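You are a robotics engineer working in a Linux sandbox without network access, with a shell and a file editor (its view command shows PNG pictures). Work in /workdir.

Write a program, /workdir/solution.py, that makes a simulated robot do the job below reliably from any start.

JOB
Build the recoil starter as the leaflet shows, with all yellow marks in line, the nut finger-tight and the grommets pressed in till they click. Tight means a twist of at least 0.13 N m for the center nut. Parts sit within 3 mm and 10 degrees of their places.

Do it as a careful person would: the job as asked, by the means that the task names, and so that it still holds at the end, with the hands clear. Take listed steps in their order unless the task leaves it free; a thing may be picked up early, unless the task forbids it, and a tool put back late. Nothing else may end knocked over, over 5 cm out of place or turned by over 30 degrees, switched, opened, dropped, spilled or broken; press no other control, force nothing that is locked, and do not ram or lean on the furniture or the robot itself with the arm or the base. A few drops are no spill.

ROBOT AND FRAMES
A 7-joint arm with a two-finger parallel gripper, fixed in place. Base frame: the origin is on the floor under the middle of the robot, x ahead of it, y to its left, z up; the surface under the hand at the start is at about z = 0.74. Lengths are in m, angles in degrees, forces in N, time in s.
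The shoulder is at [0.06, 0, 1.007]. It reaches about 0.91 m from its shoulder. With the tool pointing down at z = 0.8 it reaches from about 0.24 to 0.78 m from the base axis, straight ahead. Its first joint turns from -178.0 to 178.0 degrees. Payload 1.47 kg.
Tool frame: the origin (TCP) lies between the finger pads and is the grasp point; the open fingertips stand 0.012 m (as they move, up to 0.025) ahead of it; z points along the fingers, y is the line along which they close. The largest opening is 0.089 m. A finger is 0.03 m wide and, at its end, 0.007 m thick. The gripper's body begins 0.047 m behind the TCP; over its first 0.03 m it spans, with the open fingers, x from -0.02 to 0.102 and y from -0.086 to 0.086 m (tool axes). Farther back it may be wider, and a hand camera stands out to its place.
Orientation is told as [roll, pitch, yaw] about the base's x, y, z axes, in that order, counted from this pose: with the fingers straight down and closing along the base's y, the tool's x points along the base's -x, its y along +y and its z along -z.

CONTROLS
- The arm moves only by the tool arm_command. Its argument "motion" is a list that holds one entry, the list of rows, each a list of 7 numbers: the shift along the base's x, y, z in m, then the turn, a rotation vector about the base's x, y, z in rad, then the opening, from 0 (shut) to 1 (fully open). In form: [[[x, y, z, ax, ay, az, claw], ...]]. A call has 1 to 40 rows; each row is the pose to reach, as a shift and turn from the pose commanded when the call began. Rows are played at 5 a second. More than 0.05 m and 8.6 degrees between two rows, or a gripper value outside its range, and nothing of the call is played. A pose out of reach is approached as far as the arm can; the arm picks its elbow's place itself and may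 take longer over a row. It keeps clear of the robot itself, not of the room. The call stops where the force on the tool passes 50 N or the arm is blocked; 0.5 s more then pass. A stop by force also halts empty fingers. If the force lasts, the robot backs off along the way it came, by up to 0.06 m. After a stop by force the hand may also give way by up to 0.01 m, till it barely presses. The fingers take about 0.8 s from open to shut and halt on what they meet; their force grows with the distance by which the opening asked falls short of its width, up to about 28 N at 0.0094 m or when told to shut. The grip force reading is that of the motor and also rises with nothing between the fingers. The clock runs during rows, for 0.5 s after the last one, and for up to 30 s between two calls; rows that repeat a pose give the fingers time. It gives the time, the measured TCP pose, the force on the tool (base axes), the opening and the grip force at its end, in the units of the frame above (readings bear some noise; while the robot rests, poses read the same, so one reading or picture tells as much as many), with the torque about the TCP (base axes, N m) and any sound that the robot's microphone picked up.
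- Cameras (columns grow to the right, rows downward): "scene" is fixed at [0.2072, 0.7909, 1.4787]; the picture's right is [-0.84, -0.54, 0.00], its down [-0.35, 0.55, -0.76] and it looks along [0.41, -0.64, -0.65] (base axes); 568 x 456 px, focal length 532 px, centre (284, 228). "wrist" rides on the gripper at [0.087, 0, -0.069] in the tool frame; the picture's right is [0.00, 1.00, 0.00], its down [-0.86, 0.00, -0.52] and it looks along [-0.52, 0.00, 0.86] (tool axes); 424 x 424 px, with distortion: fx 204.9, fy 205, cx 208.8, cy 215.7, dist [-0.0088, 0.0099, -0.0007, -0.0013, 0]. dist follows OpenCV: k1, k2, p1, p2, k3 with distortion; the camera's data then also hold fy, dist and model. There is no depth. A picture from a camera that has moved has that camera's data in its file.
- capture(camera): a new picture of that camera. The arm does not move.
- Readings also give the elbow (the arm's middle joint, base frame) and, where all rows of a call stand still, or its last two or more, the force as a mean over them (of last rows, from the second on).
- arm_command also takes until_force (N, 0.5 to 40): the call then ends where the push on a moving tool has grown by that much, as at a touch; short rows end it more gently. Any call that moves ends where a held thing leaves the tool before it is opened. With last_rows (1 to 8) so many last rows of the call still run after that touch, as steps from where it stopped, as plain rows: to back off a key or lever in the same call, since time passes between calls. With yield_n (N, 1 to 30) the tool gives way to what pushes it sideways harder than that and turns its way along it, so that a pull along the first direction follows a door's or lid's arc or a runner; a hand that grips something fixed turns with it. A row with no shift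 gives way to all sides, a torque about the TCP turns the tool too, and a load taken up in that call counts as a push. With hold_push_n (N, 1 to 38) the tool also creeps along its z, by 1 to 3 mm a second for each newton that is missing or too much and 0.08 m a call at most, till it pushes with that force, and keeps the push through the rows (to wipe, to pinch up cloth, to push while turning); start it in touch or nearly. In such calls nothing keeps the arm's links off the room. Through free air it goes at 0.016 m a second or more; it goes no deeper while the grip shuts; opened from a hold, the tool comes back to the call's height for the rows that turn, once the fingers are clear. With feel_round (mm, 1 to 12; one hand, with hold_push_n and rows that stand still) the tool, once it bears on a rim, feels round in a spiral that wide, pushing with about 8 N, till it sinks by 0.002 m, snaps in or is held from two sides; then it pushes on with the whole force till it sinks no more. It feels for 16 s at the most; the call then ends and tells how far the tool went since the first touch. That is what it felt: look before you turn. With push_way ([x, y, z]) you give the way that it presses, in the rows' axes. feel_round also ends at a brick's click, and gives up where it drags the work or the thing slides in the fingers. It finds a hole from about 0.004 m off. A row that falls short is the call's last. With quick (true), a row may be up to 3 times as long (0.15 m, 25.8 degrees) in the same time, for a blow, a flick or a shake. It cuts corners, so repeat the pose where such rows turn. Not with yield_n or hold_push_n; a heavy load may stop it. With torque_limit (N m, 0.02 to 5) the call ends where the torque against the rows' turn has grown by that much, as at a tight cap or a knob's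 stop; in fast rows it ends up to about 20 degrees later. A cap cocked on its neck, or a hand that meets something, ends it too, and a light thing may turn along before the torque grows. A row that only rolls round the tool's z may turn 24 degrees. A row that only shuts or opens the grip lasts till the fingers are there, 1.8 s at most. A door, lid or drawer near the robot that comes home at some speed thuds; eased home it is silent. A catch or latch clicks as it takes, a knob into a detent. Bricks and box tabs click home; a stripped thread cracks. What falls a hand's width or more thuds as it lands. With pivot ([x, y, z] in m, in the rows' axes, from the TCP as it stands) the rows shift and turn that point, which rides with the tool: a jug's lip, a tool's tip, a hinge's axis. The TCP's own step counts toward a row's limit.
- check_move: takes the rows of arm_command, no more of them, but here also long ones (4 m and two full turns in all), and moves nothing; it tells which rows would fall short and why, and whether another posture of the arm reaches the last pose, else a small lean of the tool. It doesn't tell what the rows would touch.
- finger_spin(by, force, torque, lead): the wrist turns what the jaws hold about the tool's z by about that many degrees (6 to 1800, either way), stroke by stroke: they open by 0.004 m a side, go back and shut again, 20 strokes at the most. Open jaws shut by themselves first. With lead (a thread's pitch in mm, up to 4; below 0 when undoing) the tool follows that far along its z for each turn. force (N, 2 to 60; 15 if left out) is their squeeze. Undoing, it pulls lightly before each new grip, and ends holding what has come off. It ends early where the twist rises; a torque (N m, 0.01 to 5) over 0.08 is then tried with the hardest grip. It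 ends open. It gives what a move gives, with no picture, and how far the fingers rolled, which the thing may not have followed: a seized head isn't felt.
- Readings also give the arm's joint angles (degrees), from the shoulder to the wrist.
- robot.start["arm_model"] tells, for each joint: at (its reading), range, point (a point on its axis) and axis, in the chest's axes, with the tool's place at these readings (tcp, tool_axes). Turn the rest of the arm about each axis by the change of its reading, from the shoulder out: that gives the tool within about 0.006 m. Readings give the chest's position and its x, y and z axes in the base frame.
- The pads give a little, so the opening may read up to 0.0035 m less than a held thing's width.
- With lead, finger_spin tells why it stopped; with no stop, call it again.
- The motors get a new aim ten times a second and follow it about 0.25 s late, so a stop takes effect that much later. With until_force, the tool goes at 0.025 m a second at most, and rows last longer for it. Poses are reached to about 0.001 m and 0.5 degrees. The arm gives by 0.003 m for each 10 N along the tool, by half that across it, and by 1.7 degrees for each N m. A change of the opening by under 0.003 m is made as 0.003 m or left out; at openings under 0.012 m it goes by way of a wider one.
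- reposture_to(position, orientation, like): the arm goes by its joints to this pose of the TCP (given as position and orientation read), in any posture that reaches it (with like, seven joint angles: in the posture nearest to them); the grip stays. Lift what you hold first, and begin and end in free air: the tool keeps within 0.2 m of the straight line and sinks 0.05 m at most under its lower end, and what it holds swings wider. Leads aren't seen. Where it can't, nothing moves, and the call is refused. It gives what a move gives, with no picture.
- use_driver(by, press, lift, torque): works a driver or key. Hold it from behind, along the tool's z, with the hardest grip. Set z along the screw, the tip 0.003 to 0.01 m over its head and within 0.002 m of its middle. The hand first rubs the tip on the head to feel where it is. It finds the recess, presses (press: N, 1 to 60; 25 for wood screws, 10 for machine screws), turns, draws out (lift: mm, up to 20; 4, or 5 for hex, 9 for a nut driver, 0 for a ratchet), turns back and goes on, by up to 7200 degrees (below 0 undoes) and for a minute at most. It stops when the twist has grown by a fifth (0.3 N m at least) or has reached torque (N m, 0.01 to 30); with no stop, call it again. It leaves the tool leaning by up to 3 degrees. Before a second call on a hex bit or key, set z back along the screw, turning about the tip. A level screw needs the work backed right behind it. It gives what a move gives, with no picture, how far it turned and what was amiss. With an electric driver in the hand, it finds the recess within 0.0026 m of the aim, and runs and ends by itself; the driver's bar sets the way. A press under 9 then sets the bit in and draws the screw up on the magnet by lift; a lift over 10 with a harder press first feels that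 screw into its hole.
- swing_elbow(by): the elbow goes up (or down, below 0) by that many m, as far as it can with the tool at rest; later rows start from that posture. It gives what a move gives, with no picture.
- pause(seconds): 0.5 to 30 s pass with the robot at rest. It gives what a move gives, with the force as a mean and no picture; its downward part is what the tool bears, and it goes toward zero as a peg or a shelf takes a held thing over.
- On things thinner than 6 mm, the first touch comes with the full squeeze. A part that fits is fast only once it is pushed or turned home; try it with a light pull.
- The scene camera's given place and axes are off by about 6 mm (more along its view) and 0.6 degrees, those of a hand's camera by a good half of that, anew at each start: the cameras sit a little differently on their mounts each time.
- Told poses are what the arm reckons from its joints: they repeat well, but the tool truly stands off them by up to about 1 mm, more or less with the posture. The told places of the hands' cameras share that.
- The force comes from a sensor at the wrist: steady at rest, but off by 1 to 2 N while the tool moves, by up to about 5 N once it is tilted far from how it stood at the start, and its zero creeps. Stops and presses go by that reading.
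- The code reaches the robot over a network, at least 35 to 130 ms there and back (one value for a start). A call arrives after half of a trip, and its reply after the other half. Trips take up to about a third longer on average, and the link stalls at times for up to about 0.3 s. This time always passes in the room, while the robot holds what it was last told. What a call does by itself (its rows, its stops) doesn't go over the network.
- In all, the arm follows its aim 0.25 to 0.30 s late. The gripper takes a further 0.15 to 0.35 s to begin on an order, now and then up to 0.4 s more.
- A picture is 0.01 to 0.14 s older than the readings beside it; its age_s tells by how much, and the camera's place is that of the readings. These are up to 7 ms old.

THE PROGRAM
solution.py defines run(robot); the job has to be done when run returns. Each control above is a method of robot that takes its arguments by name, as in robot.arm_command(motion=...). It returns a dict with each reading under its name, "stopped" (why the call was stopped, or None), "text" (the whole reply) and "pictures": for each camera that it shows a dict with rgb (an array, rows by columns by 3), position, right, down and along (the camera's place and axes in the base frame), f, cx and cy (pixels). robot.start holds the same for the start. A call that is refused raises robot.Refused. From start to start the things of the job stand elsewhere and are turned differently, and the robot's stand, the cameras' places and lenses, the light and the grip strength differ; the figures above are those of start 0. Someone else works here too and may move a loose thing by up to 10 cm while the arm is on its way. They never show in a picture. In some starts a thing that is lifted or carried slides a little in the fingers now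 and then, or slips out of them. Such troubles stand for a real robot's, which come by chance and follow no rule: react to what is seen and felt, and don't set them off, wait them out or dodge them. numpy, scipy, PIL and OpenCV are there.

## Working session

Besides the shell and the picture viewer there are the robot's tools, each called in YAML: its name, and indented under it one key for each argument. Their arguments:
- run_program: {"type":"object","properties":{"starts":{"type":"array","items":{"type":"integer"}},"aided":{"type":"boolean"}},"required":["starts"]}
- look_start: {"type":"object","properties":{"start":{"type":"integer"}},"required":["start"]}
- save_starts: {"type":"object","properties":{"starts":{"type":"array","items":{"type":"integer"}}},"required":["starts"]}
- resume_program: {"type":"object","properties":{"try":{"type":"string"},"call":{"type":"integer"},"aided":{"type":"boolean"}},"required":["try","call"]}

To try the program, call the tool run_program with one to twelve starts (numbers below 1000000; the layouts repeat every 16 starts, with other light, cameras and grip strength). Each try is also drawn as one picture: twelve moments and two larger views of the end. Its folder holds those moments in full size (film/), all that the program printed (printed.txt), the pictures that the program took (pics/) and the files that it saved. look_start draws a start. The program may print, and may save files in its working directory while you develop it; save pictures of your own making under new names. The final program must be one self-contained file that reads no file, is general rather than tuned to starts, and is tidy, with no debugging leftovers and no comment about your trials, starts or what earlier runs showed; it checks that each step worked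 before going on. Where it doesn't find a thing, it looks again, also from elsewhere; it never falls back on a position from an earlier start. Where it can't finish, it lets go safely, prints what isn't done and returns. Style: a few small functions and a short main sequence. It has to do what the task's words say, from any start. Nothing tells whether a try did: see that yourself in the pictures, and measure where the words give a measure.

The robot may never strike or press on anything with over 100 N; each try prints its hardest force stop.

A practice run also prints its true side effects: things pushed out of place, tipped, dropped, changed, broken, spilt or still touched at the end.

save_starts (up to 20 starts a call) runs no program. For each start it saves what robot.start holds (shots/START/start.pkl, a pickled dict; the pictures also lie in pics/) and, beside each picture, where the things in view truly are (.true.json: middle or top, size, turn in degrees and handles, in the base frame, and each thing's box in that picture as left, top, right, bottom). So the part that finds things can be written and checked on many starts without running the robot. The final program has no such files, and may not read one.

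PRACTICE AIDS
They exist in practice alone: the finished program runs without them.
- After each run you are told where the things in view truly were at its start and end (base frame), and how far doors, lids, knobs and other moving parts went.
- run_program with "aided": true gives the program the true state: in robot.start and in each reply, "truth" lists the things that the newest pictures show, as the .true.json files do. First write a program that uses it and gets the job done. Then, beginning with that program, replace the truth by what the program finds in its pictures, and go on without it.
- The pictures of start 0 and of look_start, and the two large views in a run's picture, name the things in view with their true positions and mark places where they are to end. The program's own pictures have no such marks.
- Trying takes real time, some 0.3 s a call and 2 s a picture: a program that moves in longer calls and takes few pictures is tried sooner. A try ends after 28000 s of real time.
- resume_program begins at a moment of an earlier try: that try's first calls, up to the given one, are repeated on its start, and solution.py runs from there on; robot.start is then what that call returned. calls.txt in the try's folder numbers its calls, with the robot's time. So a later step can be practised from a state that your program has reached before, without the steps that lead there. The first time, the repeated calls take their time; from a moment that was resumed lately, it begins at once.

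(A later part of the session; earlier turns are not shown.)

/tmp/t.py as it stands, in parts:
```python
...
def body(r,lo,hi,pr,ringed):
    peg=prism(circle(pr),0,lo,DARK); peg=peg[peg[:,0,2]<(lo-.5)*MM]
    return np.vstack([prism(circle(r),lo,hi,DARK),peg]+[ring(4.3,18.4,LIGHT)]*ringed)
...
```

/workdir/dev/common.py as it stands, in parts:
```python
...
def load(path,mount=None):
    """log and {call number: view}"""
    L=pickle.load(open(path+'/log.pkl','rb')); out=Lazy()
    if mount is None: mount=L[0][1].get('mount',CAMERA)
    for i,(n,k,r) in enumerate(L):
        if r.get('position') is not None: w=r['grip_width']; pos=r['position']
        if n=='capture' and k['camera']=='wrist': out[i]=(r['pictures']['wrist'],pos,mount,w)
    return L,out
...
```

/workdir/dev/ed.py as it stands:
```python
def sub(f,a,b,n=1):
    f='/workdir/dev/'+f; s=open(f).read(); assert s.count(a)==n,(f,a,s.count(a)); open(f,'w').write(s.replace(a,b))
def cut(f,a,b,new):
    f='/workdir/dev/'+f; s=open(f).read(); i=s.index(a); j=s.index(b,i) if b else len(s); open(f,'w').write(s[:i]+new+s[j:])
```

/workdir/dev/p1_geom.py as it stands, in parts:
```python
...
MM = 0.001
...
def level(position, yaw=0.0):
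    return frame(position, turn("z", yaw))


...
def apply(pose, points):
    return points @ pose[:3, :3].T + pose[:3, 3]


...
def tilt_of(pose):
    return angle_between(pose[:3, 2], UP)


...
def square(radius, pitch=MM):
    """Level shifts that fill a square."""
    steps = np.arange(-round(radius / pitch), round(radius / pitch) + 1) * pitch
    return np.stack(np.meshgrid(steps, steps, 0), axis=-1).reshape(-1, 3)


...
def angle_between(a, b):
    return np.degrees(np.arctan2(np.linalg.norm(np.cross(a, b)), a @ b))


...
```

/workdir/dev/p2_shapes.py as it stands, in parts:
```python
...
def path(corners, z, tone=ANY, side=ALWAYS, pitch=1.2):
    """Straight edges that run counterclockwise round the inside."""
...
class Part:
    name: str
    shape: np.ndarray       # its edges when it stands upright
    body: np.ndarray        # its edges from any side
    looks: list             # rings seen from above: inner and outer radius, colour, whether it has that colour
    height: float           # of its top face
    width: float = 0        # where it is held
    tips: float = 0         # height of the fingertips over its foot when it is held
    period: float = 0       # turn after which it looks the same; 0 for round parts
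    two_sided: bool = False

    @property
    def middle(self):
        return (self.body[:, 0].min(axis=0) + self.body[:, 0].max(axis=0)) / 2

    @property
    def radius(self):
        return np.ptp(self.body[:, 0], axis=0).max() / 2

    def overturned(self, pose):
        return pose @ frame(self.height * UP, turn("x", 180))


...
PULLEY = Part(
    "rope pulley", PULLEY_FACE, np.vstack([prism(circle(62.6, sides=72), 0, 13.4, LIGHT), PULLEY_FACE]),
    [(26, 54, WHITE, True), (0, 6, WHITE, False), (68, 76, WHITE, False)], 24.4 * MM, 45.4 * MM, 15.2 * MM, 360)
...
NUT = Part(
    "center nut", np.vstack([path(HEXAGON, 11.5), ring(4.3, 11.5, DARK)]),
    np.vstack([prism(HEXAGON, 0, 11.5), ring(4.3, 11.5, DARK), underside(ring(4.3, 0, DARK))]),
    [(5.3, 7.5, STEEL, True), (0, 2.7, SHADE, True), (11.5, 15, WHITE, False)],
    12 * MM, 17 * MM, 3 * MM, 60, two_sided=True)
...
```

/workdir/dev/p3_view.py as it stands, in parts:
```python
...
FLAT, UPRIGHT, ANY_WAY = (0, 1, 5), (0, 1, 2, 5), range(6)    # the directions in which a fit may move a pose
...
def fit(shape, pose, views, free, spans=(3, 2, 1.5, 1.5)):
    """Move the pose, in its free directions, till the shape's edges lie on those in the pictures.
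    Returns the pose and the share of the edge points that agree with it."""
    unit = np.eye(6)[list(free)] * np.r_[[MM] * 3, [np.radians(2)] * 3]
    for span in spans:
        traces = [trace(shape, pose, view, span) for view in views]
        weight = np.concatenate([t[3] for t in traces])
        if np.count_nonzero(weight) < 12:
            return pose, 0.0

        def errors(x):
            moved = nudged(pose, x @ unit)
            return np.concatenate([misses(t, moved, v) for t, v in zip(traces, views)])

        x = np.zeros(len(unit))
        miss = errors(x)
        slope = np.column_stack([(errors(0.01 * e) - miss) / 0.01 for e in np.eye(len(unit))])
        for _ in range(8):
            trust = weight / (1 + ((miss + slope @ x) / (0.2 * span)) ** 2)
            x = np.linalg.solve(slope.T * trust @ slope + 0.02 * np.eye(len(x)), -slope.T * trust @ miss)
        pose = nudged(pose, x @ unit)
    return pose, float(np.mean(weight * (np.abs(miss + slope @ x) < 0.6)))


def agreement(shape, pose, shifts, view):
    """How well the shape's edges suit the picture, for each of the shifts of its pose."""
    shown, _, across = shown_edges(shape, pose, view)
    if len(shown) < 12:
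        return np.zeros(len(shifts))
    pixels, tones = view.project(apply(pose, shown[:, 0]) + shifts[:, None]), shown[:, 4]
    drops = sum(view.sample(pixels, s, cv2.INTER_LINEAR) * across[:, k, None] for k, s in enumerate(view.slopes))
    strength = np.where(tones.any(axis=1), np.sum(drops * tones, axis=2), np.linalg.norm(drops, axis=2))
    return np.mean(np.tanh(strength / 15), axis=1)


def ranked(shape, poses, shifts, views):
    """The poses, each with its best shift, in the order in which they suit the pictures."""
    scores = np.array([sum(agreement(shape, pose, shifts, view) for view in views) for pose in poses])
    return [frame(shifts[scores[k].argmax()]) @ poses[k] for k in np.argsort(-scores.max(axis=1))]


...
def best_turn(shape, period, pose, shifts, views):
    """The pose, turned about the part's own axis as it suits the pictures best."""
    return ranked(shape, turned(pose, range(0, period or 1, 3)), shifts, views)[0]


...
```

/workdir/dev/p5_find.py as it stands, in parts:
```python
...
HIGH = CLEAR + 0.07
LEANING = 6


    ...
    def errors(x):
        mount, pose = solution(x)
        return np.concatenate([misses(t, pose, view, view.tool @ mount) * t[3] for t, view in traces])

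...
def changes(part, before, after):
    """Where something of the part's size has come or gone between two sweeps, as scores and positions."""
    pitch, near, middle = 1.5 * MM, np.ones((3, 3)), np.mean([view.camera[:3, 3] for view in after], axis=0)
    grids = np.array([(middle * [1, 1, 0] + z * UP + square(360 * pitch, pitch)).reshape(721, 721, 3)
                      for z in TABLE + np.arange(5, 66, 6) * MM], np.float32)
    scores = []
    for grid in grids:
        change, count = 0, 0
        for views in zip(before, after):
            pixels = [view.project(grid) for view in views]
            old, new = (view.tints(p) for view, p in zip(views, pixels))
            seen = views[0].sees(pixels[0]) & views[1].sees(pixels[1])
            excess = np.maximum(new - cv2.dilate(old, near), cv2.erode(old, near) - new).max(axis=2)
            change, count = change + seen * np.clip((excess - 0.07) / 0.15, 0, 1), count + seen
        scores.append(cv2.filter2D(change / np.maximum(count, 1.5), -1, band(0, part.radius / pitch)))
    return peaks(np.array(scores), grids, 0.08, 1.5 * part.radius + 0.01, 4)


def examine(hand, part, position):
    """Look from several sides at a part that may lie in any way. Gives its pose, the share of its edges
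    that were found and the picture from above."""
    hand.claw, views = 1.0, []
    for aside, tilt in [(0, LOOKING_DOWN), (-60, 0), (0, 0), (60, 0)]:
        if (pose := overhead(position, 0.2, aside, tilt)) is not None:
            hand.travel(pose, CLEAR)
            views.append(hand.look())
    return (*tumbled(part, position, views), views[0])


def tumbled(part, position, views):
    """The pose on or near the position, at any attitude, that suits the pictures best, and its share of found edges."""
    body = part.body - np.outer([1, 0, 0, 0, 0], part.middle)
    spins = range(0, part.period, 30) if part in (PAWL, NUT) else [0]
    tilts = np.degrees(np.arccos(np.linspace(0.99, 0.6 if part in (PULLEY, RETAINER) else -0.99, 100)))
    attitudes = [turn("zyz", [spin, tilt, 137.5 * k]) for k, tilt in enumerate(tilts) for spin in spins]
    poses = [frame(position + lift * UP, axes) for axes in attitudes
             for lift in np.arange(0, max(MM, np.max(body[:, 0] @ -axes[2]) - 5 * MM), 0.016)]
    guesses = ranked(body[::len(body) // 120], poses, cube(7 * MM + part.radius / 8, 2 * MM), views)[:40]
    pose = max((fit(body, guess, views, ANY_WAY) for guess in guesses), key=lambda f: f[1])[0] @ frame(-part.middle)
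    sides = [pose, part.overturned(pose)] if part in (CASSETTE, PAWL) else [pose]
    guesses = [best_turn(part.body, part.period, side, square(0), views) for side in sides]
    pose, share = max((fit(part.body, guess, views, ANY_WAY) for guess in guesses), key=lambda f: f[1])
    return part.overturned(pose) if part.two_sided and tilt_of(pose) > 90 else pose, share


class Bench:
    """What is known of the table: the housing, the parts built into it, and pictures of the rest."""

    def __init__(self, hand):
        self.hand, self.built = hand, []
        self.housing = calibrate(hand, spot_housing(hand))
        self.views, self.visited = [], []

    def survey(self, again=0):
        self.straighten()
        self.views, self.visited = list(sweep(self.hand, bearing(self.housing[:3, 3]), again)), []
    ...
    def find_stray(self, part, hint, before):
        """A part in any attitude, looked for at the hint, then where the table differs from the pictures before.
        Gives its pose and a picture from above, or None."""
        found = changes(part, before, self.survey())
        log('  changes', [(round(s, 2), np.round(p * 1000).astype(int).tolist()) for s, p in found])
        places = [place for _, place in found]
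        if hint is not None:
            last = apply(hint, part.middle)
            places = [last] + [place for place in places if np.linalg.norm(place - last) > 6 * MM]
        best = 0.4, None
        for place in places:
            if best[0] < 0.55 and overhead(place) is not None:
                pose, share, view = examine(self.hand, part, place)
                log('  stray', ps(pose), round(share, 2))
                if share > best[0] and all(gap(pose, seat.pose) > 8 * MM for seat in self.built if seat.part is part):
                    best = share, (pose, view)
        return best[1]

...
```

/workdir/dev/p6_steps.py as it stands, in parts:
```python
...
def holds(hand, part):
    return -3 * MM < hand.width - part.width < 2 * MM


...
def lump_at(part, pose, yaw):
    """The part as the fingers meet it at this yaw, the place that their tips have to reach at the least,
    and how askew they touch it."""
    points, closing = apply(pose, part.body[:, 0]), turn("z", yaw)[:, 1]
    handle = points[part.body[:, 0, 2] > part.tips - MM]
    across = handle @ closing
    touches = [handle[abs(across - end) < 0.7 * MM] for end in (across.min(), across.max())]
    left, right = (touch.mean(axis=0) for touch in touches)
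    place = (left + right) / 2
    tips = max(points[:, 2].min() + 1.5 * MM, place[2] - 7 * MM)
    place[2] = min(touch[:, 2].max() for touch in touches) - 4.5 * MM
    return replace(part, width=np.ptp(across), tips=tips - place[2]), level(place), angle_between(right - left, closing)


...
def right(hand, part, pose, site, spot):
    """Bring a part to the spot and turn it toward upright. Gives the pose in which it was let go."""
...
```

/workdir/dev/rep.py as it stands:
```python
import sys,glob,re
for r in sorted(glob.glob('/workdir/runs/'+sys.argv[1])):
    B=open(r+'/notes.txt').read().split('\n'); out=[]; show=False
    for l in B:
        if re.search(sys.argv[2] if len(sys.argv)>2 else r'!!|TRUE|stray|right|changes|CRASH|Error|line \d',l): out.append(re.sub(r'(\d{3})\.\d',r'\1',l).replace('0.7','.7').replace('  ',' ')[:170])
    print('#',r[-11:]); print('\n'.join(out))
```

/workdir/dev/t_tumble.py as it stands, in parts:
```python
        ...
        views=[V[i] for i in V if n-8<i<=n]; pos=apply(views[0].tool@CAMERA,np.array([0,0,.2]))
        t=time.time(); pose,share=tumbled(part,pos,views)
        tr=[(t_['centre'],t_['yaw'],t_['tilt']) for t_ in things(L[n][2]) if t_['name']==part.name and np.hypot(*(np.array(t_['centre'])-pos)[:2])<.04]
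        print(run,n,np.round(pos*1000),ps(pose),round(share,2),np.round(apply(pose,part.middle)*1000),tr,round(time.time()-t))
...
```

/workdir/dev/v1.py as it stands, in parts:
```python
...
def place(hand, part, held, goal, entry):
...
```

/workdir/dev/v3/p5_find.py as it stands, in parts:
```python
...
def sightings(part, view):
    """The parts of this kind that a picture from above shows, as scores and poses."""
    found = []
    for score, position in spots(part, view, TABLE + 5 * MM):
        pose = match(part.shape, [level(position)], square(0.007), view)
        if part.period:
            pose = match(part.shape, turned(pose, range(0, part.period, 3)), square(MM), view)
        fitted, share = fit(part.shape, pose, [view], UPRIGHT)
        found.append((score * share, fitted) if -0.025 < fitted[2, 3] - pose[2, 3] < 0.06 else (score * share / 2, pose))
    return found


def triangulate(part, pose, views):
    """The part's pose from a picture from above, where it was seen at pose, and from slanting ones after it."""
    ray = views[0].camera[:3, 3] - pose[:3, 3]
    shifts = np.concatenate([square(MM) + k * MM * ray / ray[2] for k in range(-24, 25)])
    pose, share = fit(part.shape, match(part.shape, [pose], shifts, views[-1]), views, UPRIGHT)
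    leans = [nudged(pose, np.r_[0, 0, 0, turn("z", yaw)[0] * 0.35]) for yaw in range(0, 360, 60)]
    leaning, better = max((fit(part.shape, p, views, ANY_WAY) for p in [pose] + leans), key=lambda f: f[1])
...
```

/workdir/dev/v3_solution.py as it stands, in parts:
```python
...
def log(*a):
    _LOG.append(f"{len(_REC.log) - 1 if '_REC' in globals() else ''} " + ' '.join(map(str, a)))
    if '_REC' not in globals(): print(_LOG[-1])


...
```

View /tmp/a.png

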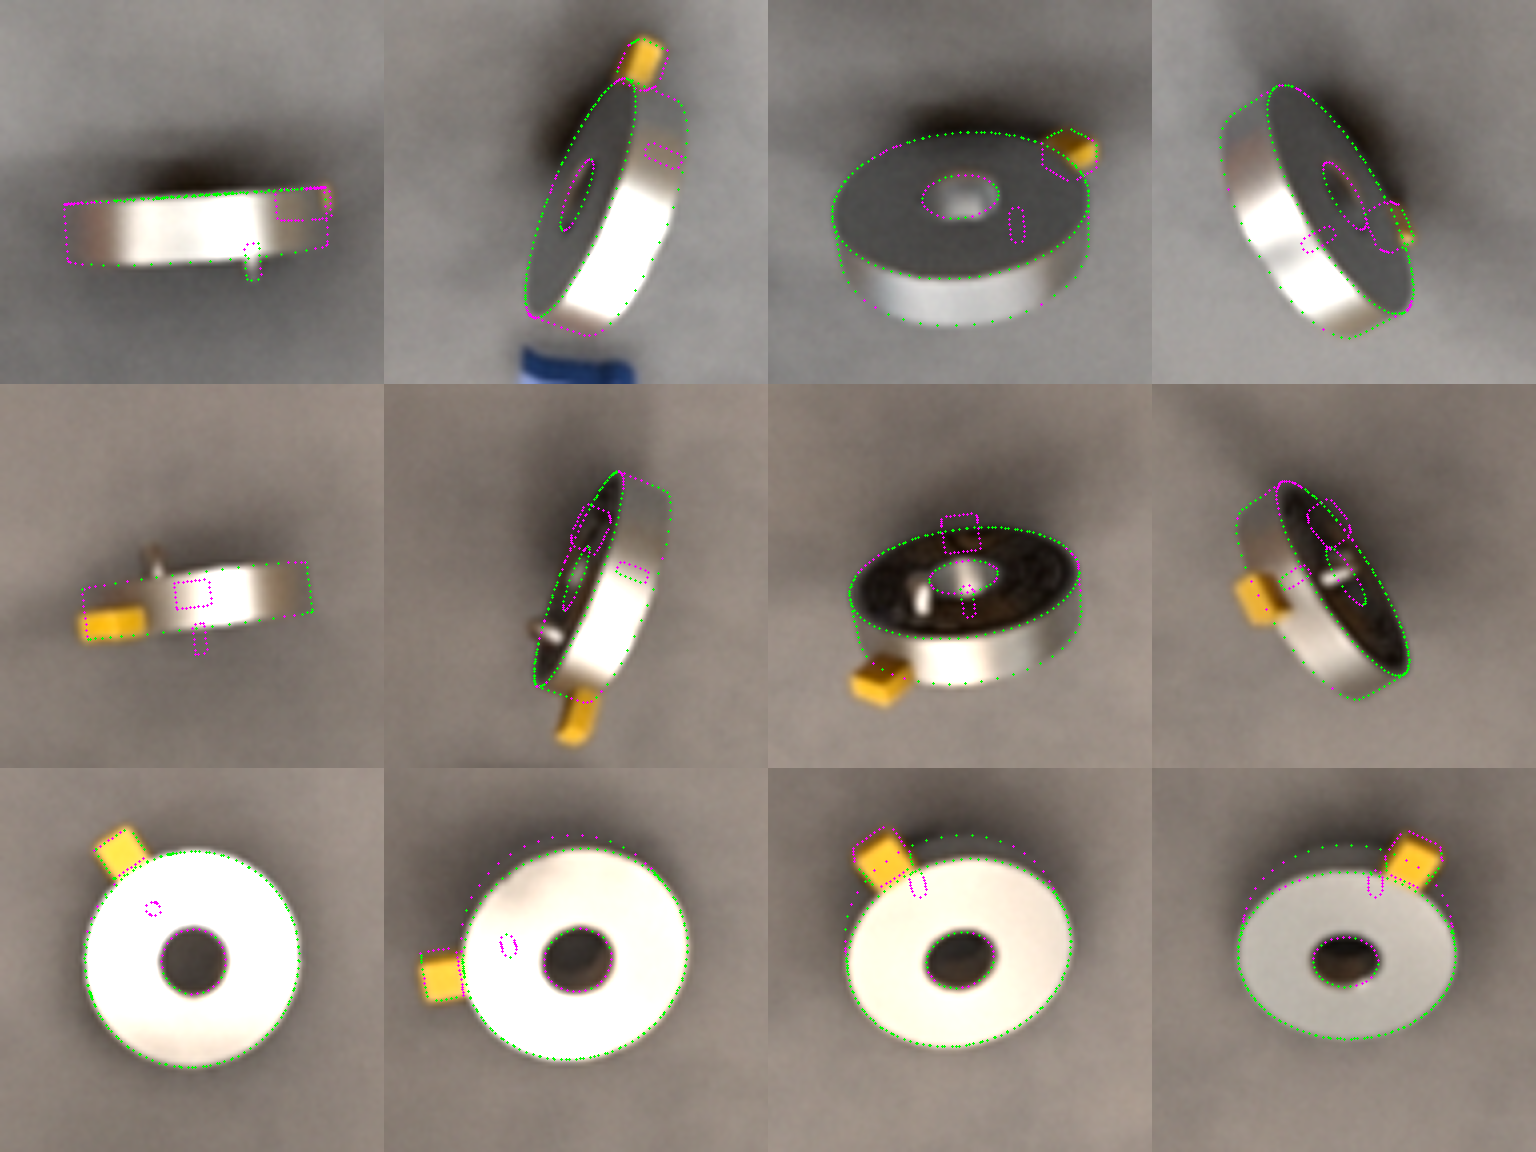

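```bash
cd /workdir; python3 - <<'E'
import sys; sys.path.insert(0,'/workdir/dev')
from ed import *
cut('p5_find.py','    sides = [pose, part.overturned','\n\nclass Bench','''    if part.period:
        pose = orient(part, pose, views)
    pose, share = fit(part.body, pose, views, ANY_WAY)
    return part.overturned(pose) if part.two_sided and tilt_of(pose) > 90 else pose, share


def orient(part, pose, views):
    """The pose, turned and overturned so that the part's coloured edges lie where the pictures have them."""
    marks = part.body if part is NUT else part.body[np.ptp(part.body[:, 4], axis=1) > 0]
    sides = [pose] if part is PULLEY else [pose, part.overturned(pose)]
    poses = [fit(part.body, best_turn(marks, part.period, side, square(0), views), views, ANY_WAY)[0] for side in sides]
    return ranked(marks, poses, square(0), views)[0]
''')
sub('p5_find.py','''    return (*tumbled(part, position, views), views[0])
''','''    pose, share = tumbled(part, position, views)
    if share < SURE:
        pose, share = max((pose, share), tumbled(part, apply(pose, part.middle), views), key=lambda f: f[1])
    return pose, share, views[0]
''')
sub('p5_find.py','LEANING = 6\n','LEANING = 6     # tilt from which a part counts as not level\nSURE = 0.55     # share of found edges that leaves no doubt about a part\n')
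sub('p5_find.py','best[0] < 0.55','best[0] < SURE')
sub('p5_find.py','1.5 * part.radius + 0.01, 4)','part.radius + 0.008, 5)')
sub('p2_shapes.py','''    two_sided: bool = False
''','''    two_sided: bool = False
    leeway: float = 3 * MM  # by which the opening may fall short of the width
''')
sub('p6_steps.py','return -3 * MM < hand.width - part.width < 2 * MM','return -part.leeway < hand.width - part.width < part.leeway - MM')
sub('p6_steps.py','''    tips = max(points[:, 2].min() + 1.5 * MM, place[2] - 7 * MM)
    place[2] = min(touch[:, 2].max() for touch in touches) - 4.5 * MM
    return replace(part, width=np.ptp(across), tips=tips - place[2]), level(place), angle_between(right - left, closing)
''','''    tips = max(points[:, 2].min() + 1.5 * MM, min(left[2], right[2]) - 7 * MM)
    place[2] = min(touch[:, 2].max() for touch in touches) - 4.5 * MM
    lump = replace(part, width=np.ptp(across), tips=tips - place[2], leeway=min(8 * MM, 0.4 * np.ptp(across)))
    return lump, level(place), angle_between(right - left, closing)
''')
sub('t_tumble.py','t=time.time(); pose,share=tumbled(part,pos,views)','''t=time.time(); pose,share=tumbled(part,pos,views)
        if share<SURE: pose, share = max((pose, share), tumbled(part, apply(pose, part.middle), views), key=lambda f: f[1])''')
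E
timeout 570 python3 dev/t_tumble.py 018_start96:64 018_start97:56,85,143,203 018_start98:56,64 018_start99:64 018_start100:152 018_start101:236 017_start90:153 017_start92:156 | grep -v '^   '; grep -h stray runs/011_*/notes.txt | head -3
```

```text
018_start96 64 [678. -83. 745.] [679.9 -80.2 767.5 y-93.5 t89.7] 0.59 [670. -83. 765.] [([0.67, -0.084, 0.764], -93.0, 90)] 9
018_start97 56 [712.   3. 746.] [689.2 16.1 756.6 y-167.2 t168.0] 0.76 [683.  15. 748.] [([0.682, 0.014, 0.748], 104.0, 169)] 15
018_start97 85 [ 522. -216.  767.] [531.6 -233.5 756.9 y8.4 t168.3] 0.71 [ 538. -232.  748.] [([0.539, -0.232, 0.748], -81.0, 169)] 8
018_start97 143 [ 522. -216.  768.] [516.2 -216.5 766.0 y70.7 t90.3] 0.54 [ 527. -217.  770.] [([0.527, -0.217, 0.771], -109.0, 90)] 15
018_start97 203 [ 523. -215.  757.] [521.7 -212.2 739.8 y119.8 t0.2] 0.88 [ 519. -208.  750.] [([0.519, -0.207, 0.75], -150.0, 0)] 10
018_start98 56 [720.  30. 746.] [712.0 52.9 766.8 y-166.6 t133.8] 0.21 [715.  55. 756.] [([0.713, 0.069, 0.754], -41.0, 9)] 20
018_start98 64 [715.  72. 752.] [717.2 75.0 745.1 y-131.5 t8.8] 0.82 [714.  70. 754.] [([0.713, 0.069, 0.754], -41.0, 9)] 10
018_start99 64 [655. 160. 763.] [658.6 160.1 763.0 y-178.7 t179.7] 0.77 [654. 160. 753.] [([0.653, 0.16, 0.761], -89.0, 0)] 9
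018_start100 152 [636. 200. 757.] [640.6 200.8 762.4 y-85.5 t179.8] 0.7 [641. 196. 752.] [([0.641, 0.194, 0.761], 4.0, 0)] 9
018_start101 236 [651. 270. 788.] [651.8 269.9 784.9 y-173.6 t16.7] 0.89 [651. 267. 797.] [([0.651, 0.266, 0.796], -82.0, 17)] 28
017_start90 153 [666. 168. 787.] [655.8 169.7 783.4 y-20.0 t87.3] 0.75 [668. 171. 785.] [([0.668, 0.17, 0.785], 160.0, 90)] 28
017_start92 156 [647. 155. 781.] [640.2 162.7 783.5 y-79.0 t86.9] 0.7 [647. 153. 783.] [([0.647, 0.153, 0.783], -79.0, 90)] 22
```

```bash
cd /workdir; python3 - <<'E'
import sys; sys.path.insert(0,'/workdir/dev')
from ed import *
sub('p5_find.py','''    poses = [fit(part.body, best_turn(marks, part.period, side, square(0), views), views, ANY_WAY)[0] for side in sides]
    return ranked(marks, poses, square(0), views)[0]
''','''    fits = [fit(part.body, best_turn(marks, part.period, side, square(0), views), views, ANY_WAY) for side in sides]
    log('  sides', [(round(tilt_of(p)), round(s, 2), round(fit(marks, p, views, (), (1.5,))[1], 2)) for p, s in fits])
    return max(fits, key=lambda f: f[1] + fit(marks, f[0], views, (), (1.5,))[1])[0]
''')
sub('p3_view.py','slope = np.column_stack([(errors(0.01 * e) - miss) / 0.01 for e in np.eye(len(unit))])','slope = np.reshape([errors(0.01 * e) - miss for e in np.eye(len(unit))], (-1, len(miss))).T / 0.01')
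E
timeout 570 python3 dev/t_tumble.py 018_start96:64 018_start97:56,85,143,203 018_start98:64 018_start99:64,201 018_start100:56,152,186 017_start90:153 017_start92:156 | grep -v '^     '
```

```text
   sides [(90, 0.59, 0.21), (90, 0.42, 0.0)]
018_start96 64 [678. -83. 745.] [679.9 -80.2 767.5 y-93.5 t89.7] 0.59 [670. -83. 765.] [([0.67, -0.084, 0.764], -93.0, 90)] 10
   sides [(142, 0.18, 0.08), (40, 0.13, 0.06)]
   sides [(168, 0.75, 0.5), (12, 0.47, 0.24)]
018_start97 56 [712.   3. 746.] [689.2 16.1 756.6 y-167.2 t168.0] 0.76 [683.  15. 748.] [([0.682, 0.014, 0.748], 104.0, 169)] 19
   sides [(168, 0.71, 0.41), (12, 0.44, 0.19)]
018_start97 85 [ 522. -216.  767.] [531.6 -233.5 756.9 y8.4 t168.3] 0.71 [ 538. -232.  748.] [([0.539, -0.232, 0.748], -81.0, 169)] 7
   sides [(90, 0.54, 0.46), (90, 0.54, 0.0)]
   sides [(90, 0.54, 0.48), (89, 0.53, 0.0)]
018_start97 143 [ 522. -216.  768.] [516.2 -216.5 766.0 y70.7 t90.3] 0.54 [ 527. -217.  770.] [([0.527, -0.217, 0.771], -109.0, 90)] 14
   sides [(179, 0.85, 0.45), (0, 0.88, 0.44)]
018_start97 203 [ 523. -215.  757.] [521.7 -212.2 739.8 y119.8 t0.2] 0.88 [ 519. -208.  750.] [([0.519, -0.207, 0.75], -150.0, 0)] 7
   sides [(9, 0.82, 0.36), (171, 0.78, 0.31)]
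018_start98 64 [715.  72. 752.] [717.2 75.0 745.1 y-131.5 t8.8] 0.82 [714.  70. 754.] [([0.713, 0.069, 0.754], -41.0, 9)] 11
   sides [(0, 0.88, 0.49), (180, 0.78, 0.36)]
018_start99 64 [655. 160. 763.] [658.7 160.1 750.9 y-178.7 t0.3] 0.88 [654. 160. 761.] [([0.653, 0.16, 0.761], -89.0, 0)] 11
   sides [(0, 0.87, 0.4), (180, 0.75, 0.22)]
018_start99 201 [659. 156. 757.] [644.1 155.6 751.0 y169.9 t0.4] 0.87 [639. 156. 761.] [([0.638, 0.156, 0.761], -100.0, 0)] 10
   sides [(0, 0.91, 0.5), (179, 0.82, 0.39)]
018_start100 56 [744.  34. 746.] [752.5 33.2 739.3 y178.8 t0.4] 0.91 [748.  33. 749.] [([0.747, 0.033, 0.75], -92.0, 0)] 9
   sides [(0, 0.79, 0.45), (180, 0.71, 0.38)]
018_start100 152 [636. 200. 757.] [640.7 200.8 750.4 y-85.3 t0.3] 0.79 [641. 196. 760.] [([0.641, 0.194, 0.761], 4.0, 0)] 10
   sides [(0, 0.79, 0.24), (179, 0.73, 0.25)]
018_start100 186 [641. 196. 757.] [639.8 201.3 750.3 y173.4 t0.3] 0.79 [635. 202. 760.] [([0.634, 0.201, 0.761], -90.0, 0)] 10
   sides [(87, 0.75, 0.77), (92, 0.63, 0.64)]
017_start90 153 [666. 168. 787.] [655.8 169.7 783.4 y-20.0 t87.3] 0.75 [668. 171. 785.] [([0.668, 0.17, 0.785], 160.0, 90)] 29
   sides [(87, 0.7, 0.68), (92, 0.61, 0.56)]
017_start92 156 [647. 155. 781.] [640.2 162.7 783.5 y-79.0 t86.9] 0.7 [647. 153. 783.] [([0.647, 0.153, 0.783], -79.0, 90)] 33
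```

```bash
cd /workdir; python3 - <<'E'
import sys; sys.path.insert(0,'/workdir/dev')
from ed import *
sub('p5_find.py','key=lambda f: f[1] + fit(marks, f[0], views, (), (1.5,))[1])[0]','key=lambda f: f[1] + score(marks, f[0], views) + 0.06 * f[0][2, 2])[0]')
sub('p5_find.py','round(fit(marks, p, views, (), (1.5,))[1], 2)','round(score(marks, p, views), 2)')
sub('p5_find.py','''"""The pose, turned and overturned so that the part's coloured edges lie where the pictures have them."""''','''"""The pose, turned and overturned so that the part's coloured edges suit the pictures; in doubt, upright."""''')
sub('p3_view.py','def agreement(','''def score(shape, pose, views):
    """The share of the edge points that agree with the pose as it is."""
    return fit(shape, pose, views, (), (1.5,))[1]


def agreement(''')
E
sh dev/mk.sh dev/drop.py
```

```text
1347 solution.py
```

run_program:
  starts: [96,97,98,99,100,102]
  aided: true

```text
start 96: the program ran to its end; ended at 2405 s after 1019 calls; force stops 1, the hardest at 50 N; side effects: none; picture: runs/019_start96/film.png
truly, at the start (base frame, m): spring cassette middle [0.74, 0.005, 0.75], turned -104.0 degrees; rope pulley middle [0.721, 0.455, 0.752], turned -55.0 degrees; starter pawl middle [0.539, 0.072, 0.745], turned -95.0 degrees; starter pawl middle [0.609, 0.044, 0.745], turned -89.0 degrees; starter pawl middle [0.648, -0.002, 0.745], turned -78.0 degrees; friction spring middle [0.557, 0.5, 0.752], turned -97.0 degrees; pawl retainer middle [0.826, -0.108, 0.745], turned -121.0 degrees; copper washer middle [0.555, 0.445, 0.757], turned -90.0 degrees; center nut middle [0.555, 0.39, 0.754], turned -90.0 degrees; mounting grommet middle [0.535, 0.005, 0.755], turned -90.0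 degrees; mounting grommet middle [0.535, -0.045, 0.755], turned -90.0 degrees; mounting grommet middle [0.535, -0.095, 0.755], turned -90.0 degrees
truly, at the end (base frame, m): rope pulley middle [0.641, 0.2, 0.775], turned -91.0 degrees; starter pawl middle [0.654, 0.243, 0.782], turned 60.0 degrees; starter pawl middle [0.671, 0.168, 0.782], turned -59.0 degrees; starter pawl middle [0.598, 0.19, 0.782], turned -180.0 degrees; pawl retainer middle [0.641, 0.2, 0.795], turned -23.0 degrees; copper washer middle [0.641, 0.2, 0.801], turned -77.0 degrees; center nut middle [0.64, 0.2, 0.808], turned 154.0 degrees; mounting grommet middle [0.594, 0.28, 0.779], turned 134.0 degrees; mounting grommet middle [0.594, 0.12, 0.777], turned -67.0 degrees; mounting grommet middle [0.732, 0.2, 0.777], turned -60.0 degrees; leaflet middle [0.947, 0.232, 0.873], turned -89.0 degrees
spring cassette: the spring cassette is not where it was seen
spring cassette: the arm stopped in row 6: the held thing left the tool; the commanded pose is now the measured one
spring cassette: the arm hook
spring cassette: the spring cassette is not in its seat
rope pulley: the arm hook
pawl retainer: the arm hook
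pawl retainer: the arm stopped in row 19: the held thing left the tool; the commanded pose is now the measured one
mounting grommet: the arm hook
mounting grommet: the arm hook
mounting grommet: the mounting grommet could not be turned upright
mounting grommet: the mounting grommet could not be turned upright
The recoil starter is built.

start 97: the program ran to its end; ended at 5814 s after 2405 calls; force stops 0; side effects: none; picture: runs/019_start97/film.png
truly, at the start (base frame, m): spring cassette middle [0.712, 0.004, 0.75], turned -106.0 degrees; rope pulley middle [0.673, 0.443, 0.752], turned -87.0 degrees; starter pawl middle [0.616, 0.02, 0.745], turned -78.0 degrees; starter pawl middle [0.619, -0.045, 0.745], turned -111.0 degrees; starter pawl middle [0.629, -0.113, 0.745], turned -77.0 degrees; friction spring middle [0.555, 0.5, 0.752], turned -90.0 degrees; pawl retainer middle [0.765, -0.128, 0.745], turned -86.0 degrees; copper washer middle [0.555, 0.445, 0.757], turned -90.0 degrees; center nut middle [0.555, 0.39, 0.754], turned -85.0 degrees; mounting grommet middle [0.535, 0.005, 0.755], turned -90.0 degrees; mounting grommet middle [0.535, -0.045, 0.755], turned -90.0 degrees; mounting grommet middle [0.535, -0.095, 0.755], turned -90.0 degrees
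truly, at the end (base frame, m): rope pulley middle [0.64, 0.2, 0.775], turned -90.0 degrees; starter pawl middle [0.652, 0.243, 0.782], turned 61.0 degrees; starter pawl middle [0.597, 0.189, 0.782], turned 179.0 degrees; pawl retainer middle [0.641, 0.2, 0.795], turned -147.0 degrees; center nut middle [0.64, 0.2, 0.808], turned -24.0 degrees; mounting grommet middle [0.53, -0.22, 0.749], turned 72.0 degrees; mounting grommet middle [0.594, 0.12, 0.777], turned 143.0 degrees
spring cassette: the arm hook
rope pulley: the arm hook
rope pulley: the arm stopped in row 10: the held thing left the tool; the commanded pose is now the measured one
rope pulley: the arm stopped in row 5: the held thing left the tool; the commanded pose is now the measured one
pawl retainer: the arm hook
center nut: the arm stopped in row 7: the held thing left the tool; the commanded pose is now the measured one
mounting grommet: the arm hook
mounting grommet: the arm hook
mounting grommet: the mounting grommet could not be turned upright
mounting grommet: the mounting grommet could not be turned upright
mounting grommet: the mounting grommet could not be turned upright
mounting grommet: the mounting grommet could not be turned upright
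mounting grommet: the mounting grommet could not be turned upright
mounting grommet: the mounting grommet could not be turned upright
mounting grommet: the mounting grommet could not be turned upright
mounting grommet: the mounting grommet could not be turned upright
mounting grommet: the mounting grommet could not be turned upright
Not done: the mounting grommet could not be fitted.

start 98: the program ran to its end; ended at 5255 s after 2193 calls; force stops 0; side effects: none; picture: runs/019_start98/film.png
truly, at the start (base frame, m): spring cassette middle [0.718, 0.029, 0.75], turned -86.0 degrees; rope pulley middle [0.678, 0.448, 0.752], turned -89.0 degrees; starter pawl middle [0.609, -0.01, 0.745], turned -81.0 degrees; starter pawl middle [0.611, -0.055, 0.745], turned -105.0 degrees; starter pawl middle [0.615, -0.147, 0.745], turned -112.0 degrees; friction spring middle [0.555, 0.5, 0.752], turned -90.0 degrees; pawl retainer middle [0.725, -0.103, 0.745], turned -100.0 degrees; copper washer middle [0.555, 0.445, 0.757], turned -90.0 degrees; center nut middle [0.555, 0.39, 0.754], turned -90.0 degrees; mounting grommet middle [0.535, 0.005, 0.755], turned -90.0 degrees; mounting grommet middle [0.535, -0.045, 0.755], turned -90.0 degrees; mounting grommet middle [0.535, -0.095, 0.755], turned -90.0 degrees
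truly, at the end (base frame, m): rope pulley middle [0.641, 0.2, 0.775], turned -91.0 degrees; starter pawl middle [0.597, 0.189, 0.782], turned 180.0 degrees; starter pawl middle [0.653, 0.243, 0.782], turned 60.0 degrees; pawl retainer middle [0.641, 0.2, 0.795], turned -4.0 degrees; center nut middle [0.64, 0.2, 0.808], turned -89.0 degrees; mounting grommet middle [0.53, -0.22, 0.749], turned 67.0 degrees; mounting grommet middle [0.535, -0.045, 0.755], turned -90.0 degrees; mounting grommet middle [0.535, -0.095, 0.755], turned -90.0 degrees
spring cassette: the arm hook
spring cassette: something is in the way of the fingers at the spring cassette
spring cassette: something is in the way of the fingers at the spring cassette
spring cassette: the spring cassette is not in its seat
spring cassette: the spring cassette is not in its seat
rope pulley: the arm hook
starter pawl: the starter pawl is not where it was seen
pawl retainer: the arm hook
mounting grommet: the arm hook
mounting grommet: the mounting grommet could not be turned upright
mounting grommet: the mounting grommet could not be turned upright
mounting grommet: the mounting grommet could not be turned upright
mounting grommet: the mounting grommet could not be turned upright
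mounting grommet: the mounting grommet could not be turned upright
mounting grommet: the mounting grommet could not be turned upright
mounting grommet: the mounting grommet could not be turned upright
mounting grommet: the mounting grommet could not be turned upright
mounting grommet: the mounting grommet could not be turned upright
Not done: the mounting grommet could not be fitted.

start 99: the program ran to its end; ended at 2647 s after 1134 calls; force stops 2, the hardest at 50 N; side effects: none; picture: runs/019_start99/film.png
truly, at the start (base frame, m): spring cassette middle [0.74, -0.005, 0.75], turned -96.0 degrees; rope pulley middle [0.707, 0.442, 0.752], turned -85.0 degrees; starter pawl middle [0.65, 0.05, 0.745], turned -74.0 degrees; starter pawl middle [0.621, -0.019, 0.745], turned -98.0 degrees; starter pawl middle [0.618, -0.123, 0.745], turned -107.0 degrees; friction spring middle [0.555, 0.5, 0.752], turned -90.0 degrees; pawl retainer middle [0.773, -0.101, 0.745], turned -84.0 degrees; copper washer middle [0.555, 0.445, 0.757], turned -90.0 degrees; center nut middle [0.558, 0.402, 0.754], turned -85.0 degrees; mounting grommet middle [0.535, 0.005, 0.755], turned -90.0 degrees; mounting grommet middle [0.535, -0.045, 0.755], turned -90.0 degrees; mounting grommet middle [0.535, -0.095, 0.755], turned -90.0 degrees
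truly, at the end (base frame, m): rope pulley middle [0.64, 0.2, 0.775], turned -88.0 degrees; starter pawl middle [0.651, 0.243, 0.782], turned 63.0 degrees; starter pawl middle [0.597, 0.187, 0.782], turned -175.0 degrees; starter pawl middle [0.673, 0.169, 0.782], turned -60.0 degrees; pawl retainer middle [0.64, 0.2, 0.795], turned -101.0 degrees; copper washer middle [0.639, 0.2, 0.801], turned -65.0 degrees; center nut middle [0.64, 0.2, 0.808], turned -148.0 degrees; mounting grommet middle [0.594, 0.28, 0.777], turned 144.0 degrees; mounting grommet middle [0.732, 0.2, 0.777], turned 98.0 degrees; mounting grommet middle [0.594, 0.12, 0.777], turned -65.0 degrees; leaflet middle [0.933, 0.213, 0.873], turned -97.0 degrees
spring cassette: the arm hook
spring cassette: something is in the way of the fingers at the spring cassette
spring cassette: something is in the way of the fingers at the spring cassette
spring cassette: something is in the way of the fingers at the spring cassette
spring cassette: the spring cassette is not in its seat
rope pulley: the arm hook
pawl retainer: the arm hook
pawl retainer: something is in the way of the fingers at the pawl retainer
center nut: the center nut did not come tight
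center nut: something is in the way of the fingers at the center nut
mounting grommet: the arm hook
mounting grommet: the arm hook
mounting grommet: something is in the way of the fingers at the mounting grommet
mounting grommet: something is in the way of the fingers at the mounting grommet
The recoil starter is built.

start 100: the program ran to its end; ended at 2201 s after 966 calls; force stops 0; side effects: none; picture: runs/019_start100/film.png
truly, at the start (base frame, m): spring cassette middle [0.744, 0.033, 0.75], turned -90.0 degrees; rope pulley middle [0.687, 0.413, 0.752], turned -95.0 degrees; starter pawl middle [0.659, 0.06, 0.745], turned -111.0 degrees; starter pawl middle [0.664, -0.03, 0.745], turned -108.0 degrees; starter pawl middle [0.617, -0.088, 0.745], turned -98.0 degrees; friction spring middle [0.555, 0.5, 0.752], turned -90.0 degrees; pawl retainer middle [0.743, -0.125, 0.745], turned -90.0 degrees; copper washer middle [0.555, 0.445, 0.757], turned -90.0 degrees; center nut middle [0.56, 0.404, 0.754], turned -91.0 degrees; mounting grommet middle [0.535, 0.005, 0.755], turned -90.0 degrees; mounting grommet middle [0.535, -0.045, 0.755], turned -90.0 degrees; mounting grommet middle [0.535, -0.095, 0.755], turned -90.0 degrees
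truly, at the end (base frame, m): rope pulley middle [0.64, 0.2, 0.775], turned -89.0 degrees; starter pawl middle [0.652, 0.243, 0.782], turned 62.0 degrees; starter pawl middle [0.673, 0.168, 0.782], turned -59.0 degrees; starter pawl middle [0.597, 0.188, 0.782], turned -178.0 degrees; pawl retainer middle [0.641, 0.2, 0.795], turned -6.0 degrees; copper washer middle [0.641, 0.2, 0.801], turned -62.0 degrees; center nut middle [0.64, 0.2, 0.808], turned -147.0 degrees; mounting grommet middle [0.594, 0.279, 0.777], turned 177.0 degrees; mounting grommet middle [0.594, 0.12, 0.777], turned -74.0 degrees; mounting grommet middle [0.732, 0.2, 0.777], turned 107.0 degrees; leaflet middle [0.932, 0.171, 0.873], turned -99.0 degrees
spring cassette: the arm hook
rope pulley: the arm hook
pawl retainer: the arm hook
mounting grommet: the arm hook
mounting grommet: the arm hook
mounting grommet: the mounting grommet could not be turned upright
mounting grommet: the arm stopped in row 14: the held thing left the tool; the commanded pose is now the measured one
The recoil starter is built.

start 102: the program ran to its end; ended at 1744 s after 759 calls; force stops 0; side effects: none; picture: runs/019_start102/film.png
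truly, at the start (base frame, m): spring cassette middle [0.766, 0.025, 0.75], turned -123.0 degrees; rope pulley middle [0.698, 0.418, 0.752], turned -82.0 degrees; starter pawl middle [0.689, -0.013, 0.745], turned -56.0 degrees; starter pawl middle [0.633, 0.032, 0.745], turned -83.0 degrees; starter pawl middle [0.666, -0.058, 0.745], turned -106.0 degrees; friction spring middle [0.555, 0.5, 0.752], turned -90.0 degrees; pawl retainer middle [0.802, -0.085, 0.745], turned -100.0 degrees; copper washer middle [0.555, 0.445, 0.757], turned -90.0 degrees; center nut middle [0.551, 0.407, 0.754], turned -86.0 degrees; mounting grommet middle [0.535, 0.005, 0.755], turned -90.0 degrees; mounting grommet middle [0.535, -0.045, 0.755], turned -90.0 degrees; mounting grommet middle [0.535, -0.095, 0.755], turned -90.0 degrees
truly, at the end (base frame, m): rope pulley middle [0.64, 0.2, 0.775], turned -88.0 degrees; starter pawl middle [0.672, 0.17, 0.782], turned -57.0 degrees; starter pawl middle [0.65, 0.244, 0.782], turned 62.0 degrees; starter pawl middle [0.596, 0.187, 0.782], turned -178.0 degrees; pawl retainer middle [0.641, 0.2, 0.795], turned -29.0 degrees; copper washer middle [0.64, 0.2, 0.801], turned -58.0 degrees; center nut middle [0.64, 0.2, 0.808], turned 153.0 degrees; mounting grommet middle [0.732, 0.2, 0.777], turned -68.0 degrees; mounting grommet middle [0.594, 0.279, 0.777], turned -157.0 degrees; mounting grommet middle [0.594, 0.12, 0.777], turned -65.0 degrees; leaflet middle [0.911, 0.311, 0.873], turned -93.0 degrees
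spring cassette: the arm hook
spring cassette: the spring cassette is not in its seat
rope pulley: the arm hook
pawl retainer: the arm hook
mounting grommet: the arm hook
mounting grommet: the arm hook
mounting grommet: something is in the way of the fingers at the mounting grommet
mounting grommet: something is in the way of the fingers at the mounting grommet
The recoil starter is built.
```

```bash
cd /workdir; python3 dev/rep.py "019_start98" '.' | awk '/mounting grommet/ {p=1} p' | grep -E 'TRUE|stray|right|!!|grip' | sed 's/\[0.535, -0.0[49]5, .755\]t0//g' | head -32 | cut -c1-150; python3 dev/rep.py "019_start96" '.' | tail -22 | cut -c1-170; cat > /tmp/fs.py <<'E'
import pickle,glob,sys
for f in sorted(glob.glob(f'/workdir/runs/{sys.argv[1]}/log.pkl')):
    L=pickle.load(open(f,'rb'))
    for i,(n,k,r) in enumerate(L):
        if r.get('stopped') and not any(w in r['stopped'] for w in ('as much as was asked','left the tool','torque asked','felt','feel')): print(f[-20:-8],i,n,{a:b for a,b in k.items() if a!='motion'},r['position'],r['ft_force'],r['stopped'][:110])
E
python3 /tmp/fs.py '019_*'
```

```text
573  grip [535 4.7 781 y10.6 t180] w 0.0182 of 0.0190 (-0.2 0.4 -0.2 0.3 0.1 -0.1)
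577 !! lost [586 98.5 862 y14.5 t179] 0.0079 None
580 !! the arm hook [586 98.2 893 y14.5 t179] 0.0267 None
588  TRUE   [0.681, 0.037, .749]t90
596  stray [536 4.1 755 y-46.1 t150] 0.38
604  stray [678 29.4 749 y161 t90.3] 0.59
604  right [685 52.8 767 y80.0 t180] 20 -4.9
609  grip [685 52.8 767 y80.0 t180] w 0.0191 of 0.0198 (0.0 0.2 -0.1 0.1 0.1 0.1)
609  right -> [513 -212 772 y-25.0 t117] part [519 -212 742 y-19.2 t29.7]
612  right at (-0.0 -0.0 -0.2 0.2 -0.0 -0.1) 0.0191 [-62, 57, 38, 146, 2, -77, -34] the force on the tool changed by
624  TRUE [0.529, -0.221, .749]t90  
632  stray [522 -215 748 y17.5 t88.7] 0.57
632  right [542 -230 767 y-35.0 t180] 19 -5.2
637  grip [542 -230 767 y-35.0 t180] w 0.0185 of 0.0192 (0.3 -0.1 -0.2 -0.1 -0.0 -0.0)
637  right -> [514 -211 772 y-25.0 t117] part [518 -213 742 y-22.9 t26.0]
640  right at (-0.1 -0.2 0.5 0.1 0.3 0.1) 0.0185 [-34, 47, 9, 146, 0, -76, -8] the force on the tool changed by
650  TRUE [0.53, -0.219, .749]t90  
658  stray [523 -215 749 y125 t91.4] 0.59
658  right [545 -226 767 y-30.0 t180] 19 -5.2
663  grip [545 -226 767 y-30.0 t180] w 0.0185 of 0.0193 (0.2 -0.1 -0.1 0.3 0.1 -0.0)
663  right -> [514 -211 772 y-25.0 t117] part [518 -214 742 y-24.4 t28.6]
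666  right at (0.6 0.0 .7 0.0 0.2 -0.4) 0.0185 [-35, 48, 10, 146, 1, -76, -8] the force on the tool changed by
676  TRUE [0.531, -0.219, .749]t90  
684  stray [523 -216 749 y77.5 t91.7] 0.57
684  right [545 -226 767 y-30.0 t180] 20 -5.2
689  grip [545 -226 767 y-30.0 t180] w 0.0191 of 0.0196 (-0.3 -0.4 -0.1 0.2 0.2 0.1)
689  right -> [513 -211 772 y-25.0 t117] part [517 -214 742 y-13.4 t29.6]
692  right at (0.1 -0.0 0.4 0.1 -0.3 0.1) 0.0188 [-33, 48, 8, 146, 0, -77, -6] the force on the tool changed by
702  TRUE [0.53, -0.22, .749]t90  
710  stray [522 -217 749 y-145 t91.2] 0.6
710  right [545 -226 767 y-25.0 t180] 19 -5.2
715  grip [545 -226 767 y-25.0 t180] w 0.0188 of 0.0194 (-0.0 -0.0 0.2 -0.2 -0.0 0.4)
941  right at (0.2 -0.5 0.1 -0.1 -0.1 0.1) 0.0182 [0, 67, -48, 62, 36, 102, -19] the force on the tool changed by
953  TRUE [0.526, -0.212, .749]t90 [0.594, 0.12, .777]t0 [.732, 0.2, .777]t0
953  changes [(0.98, [528, -216, 745]), (0.68, [538, 2, 751]), (0.52, [537, -201, 769]), (0.43, [544, -183, 805]), (0.33, [529, -234, 805])]
961  stray [534 -216 748 y-99.8 t91.3] 0.68
961 !! the mounting grommet could not be turned upright [534 -208 857 y34.9 t178] 0.0888 None
961 == mounting grommet 2271 [-11, 17, -14, 116, 6, 48, -64]
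969  TRUE [0.526, -0.212, .749]t90 [0.594, 0.12, .777]t0 [.732, 0.2, .777]t0
969  changes [(0.98, [529, -215, 745]), (0.64, [536, 2, 745]), (0.5, [538, -200, 769]), (0.43, [544, -182, 805]), (0.34, [512, -221, 745])]
977  stray [534 -216 748 y-111 t91.2] 0.67
977  mess [63, 51, 35, 28, 40, 50, 54, 55, 65, 83, 94, 103, 109, 97, 81, 67, 50, 38]
977  right [508 -203 767 y-25.0 t122] 19 -5.0
982  grip [508 -203 767 y-25.0 t122] w 0.0182 of 0.0191 (-1.0 -0.3 -0.3 0.0 -0.3 -0.1)
982  right -> [539 -224 769 y-25.0 t147] part [522 -215 740 y168 t1.6]
985  right at (-0.2 0.5 1.5 0.1 0.0 0.1) 0.0182 [-14, 56, -19, 68, 13, 92, -8] the force on the tool changed by
995  TRUE [0.522, -0.216, .749]t0 [0.594, 0.12, .777]t0 [.732, 0.2, .777]t0
995  changes [(0.93, [525, -223, 745]), (0.67, [538, 1, 757]), (0.66, [531, -206, 763]), (0.46, [540, -190, 799]), (0.35, [513, -209, 745])]
1003  stray [522 -216 738 y105 t1.0] 0.61
1006  tri [522 -215 739 y105 t0.0] 0.89 lean [522 -215 739 y105 t1.0] 0.86
1009  grip [522 -215 774 y-105 t180] w 0.0182 of 0.0190 (0.2 -0.3 -0.5 -0.1 0.0 -0.1)
1013  hand 0.0185 (0.0 0.0 0.6 0.0 0.0 0.0) 0.9 (0.1 -0.2 0.0 -0.0 0.0 0.0) 0.9
1015  down (0.1 0.1 1.1 0.1 0.2 -0.0) 0.0188 [-0.1, 0.3, -0.1] None
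1016  press (1.2 0.5 -1.0 -0.1 -0.1 0.1) 0.0185 snap [-15.8, -7.0, 34.3]
019_start102 175 arm_command {'hold_push_n': 8, 'push_way': [0, 0, -1], 'feel_round': 4} [0.6431, 0.2006, 0.8073] [-0.7, -0.5, -0.2] stopped in row 8: it sank and bears again, or is held from two sides; the commanded pose is now the measured o
/019_start96 289 arm_command {'hold_push_n': 8, 'push_way': [0, 0, -1], 'feel_round': 4} [0.6599, 0.2393, 0.8065] [0.3, -0.6, 0.7] stopped in row 8: it sank and bears again, or is held from two sides; the commanded pose is now the measured o
/019_start96 528 arm_command {'hold_push_n': 8, 'push_way': [0, 0, -1], 'feel_round': 4} [0.593, 0.1195, 0.8041] [1.5, 0.4, -0.1] stopped in row 8: it sank and bears again, or is held from two sides; the commanded pose is now the measured o
/019_start96 529 arm_command {'hold_push_n': 33, 'push_way': [0, 0, -1]} [0.5939, 0.1199, 0.8015] [1.6, -0.1, -0.8] stopped in row 5: the force on the tool passed its limit at 50 N (the readings are from after the stop); the c
/019_start97 236 arm_command {'hold_push_n': 8, 'push_way': [0, 0, -1], 'feel_round': 4} [0.6396, 0.1989, 0.8017] [1.1, 1.6, -1.5] stopped in row 8: it sank and bears again, or is held from two sides; the commanded pose is now the measured o
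/019_start99 102 arm_command {} [0.6722, 0.1812, 0.8169] [0.2, 1.0, 0.9] stopped in row 5: the force on the tool passed its limit at 50 N (the readings are from after the stop); the c
/019_start99 335 arm_command {'hold_push_n': 8, 'push_way': [0, 0, -1], 'feel_round': 4} [0.6623, 0.236, 0.8076] [-1.0, 0.3, 2.0] stopped in row 8: it sank and bears again, or is held from two sides; the commanded pose is now the measured o
/019_start99 531 finger_spin {'by': 1800, 'force': 15, 'torque': 0.2, 'lead': 1.25} [0.6398, 0.1988, 0.8389] [-0.5, 0.3, 0.8] the grip shut on nothing
/019_start99 656 arm_command {'hold_push_n': 33, 'push_way': [0, 0, -1]} [0.5956, 0.1206, 0.8014] [-0.3, 0.3, 1.0] stopped in row 6: the force on the tool passed its limit at 50 N (the readings are from after the stop); the c
```

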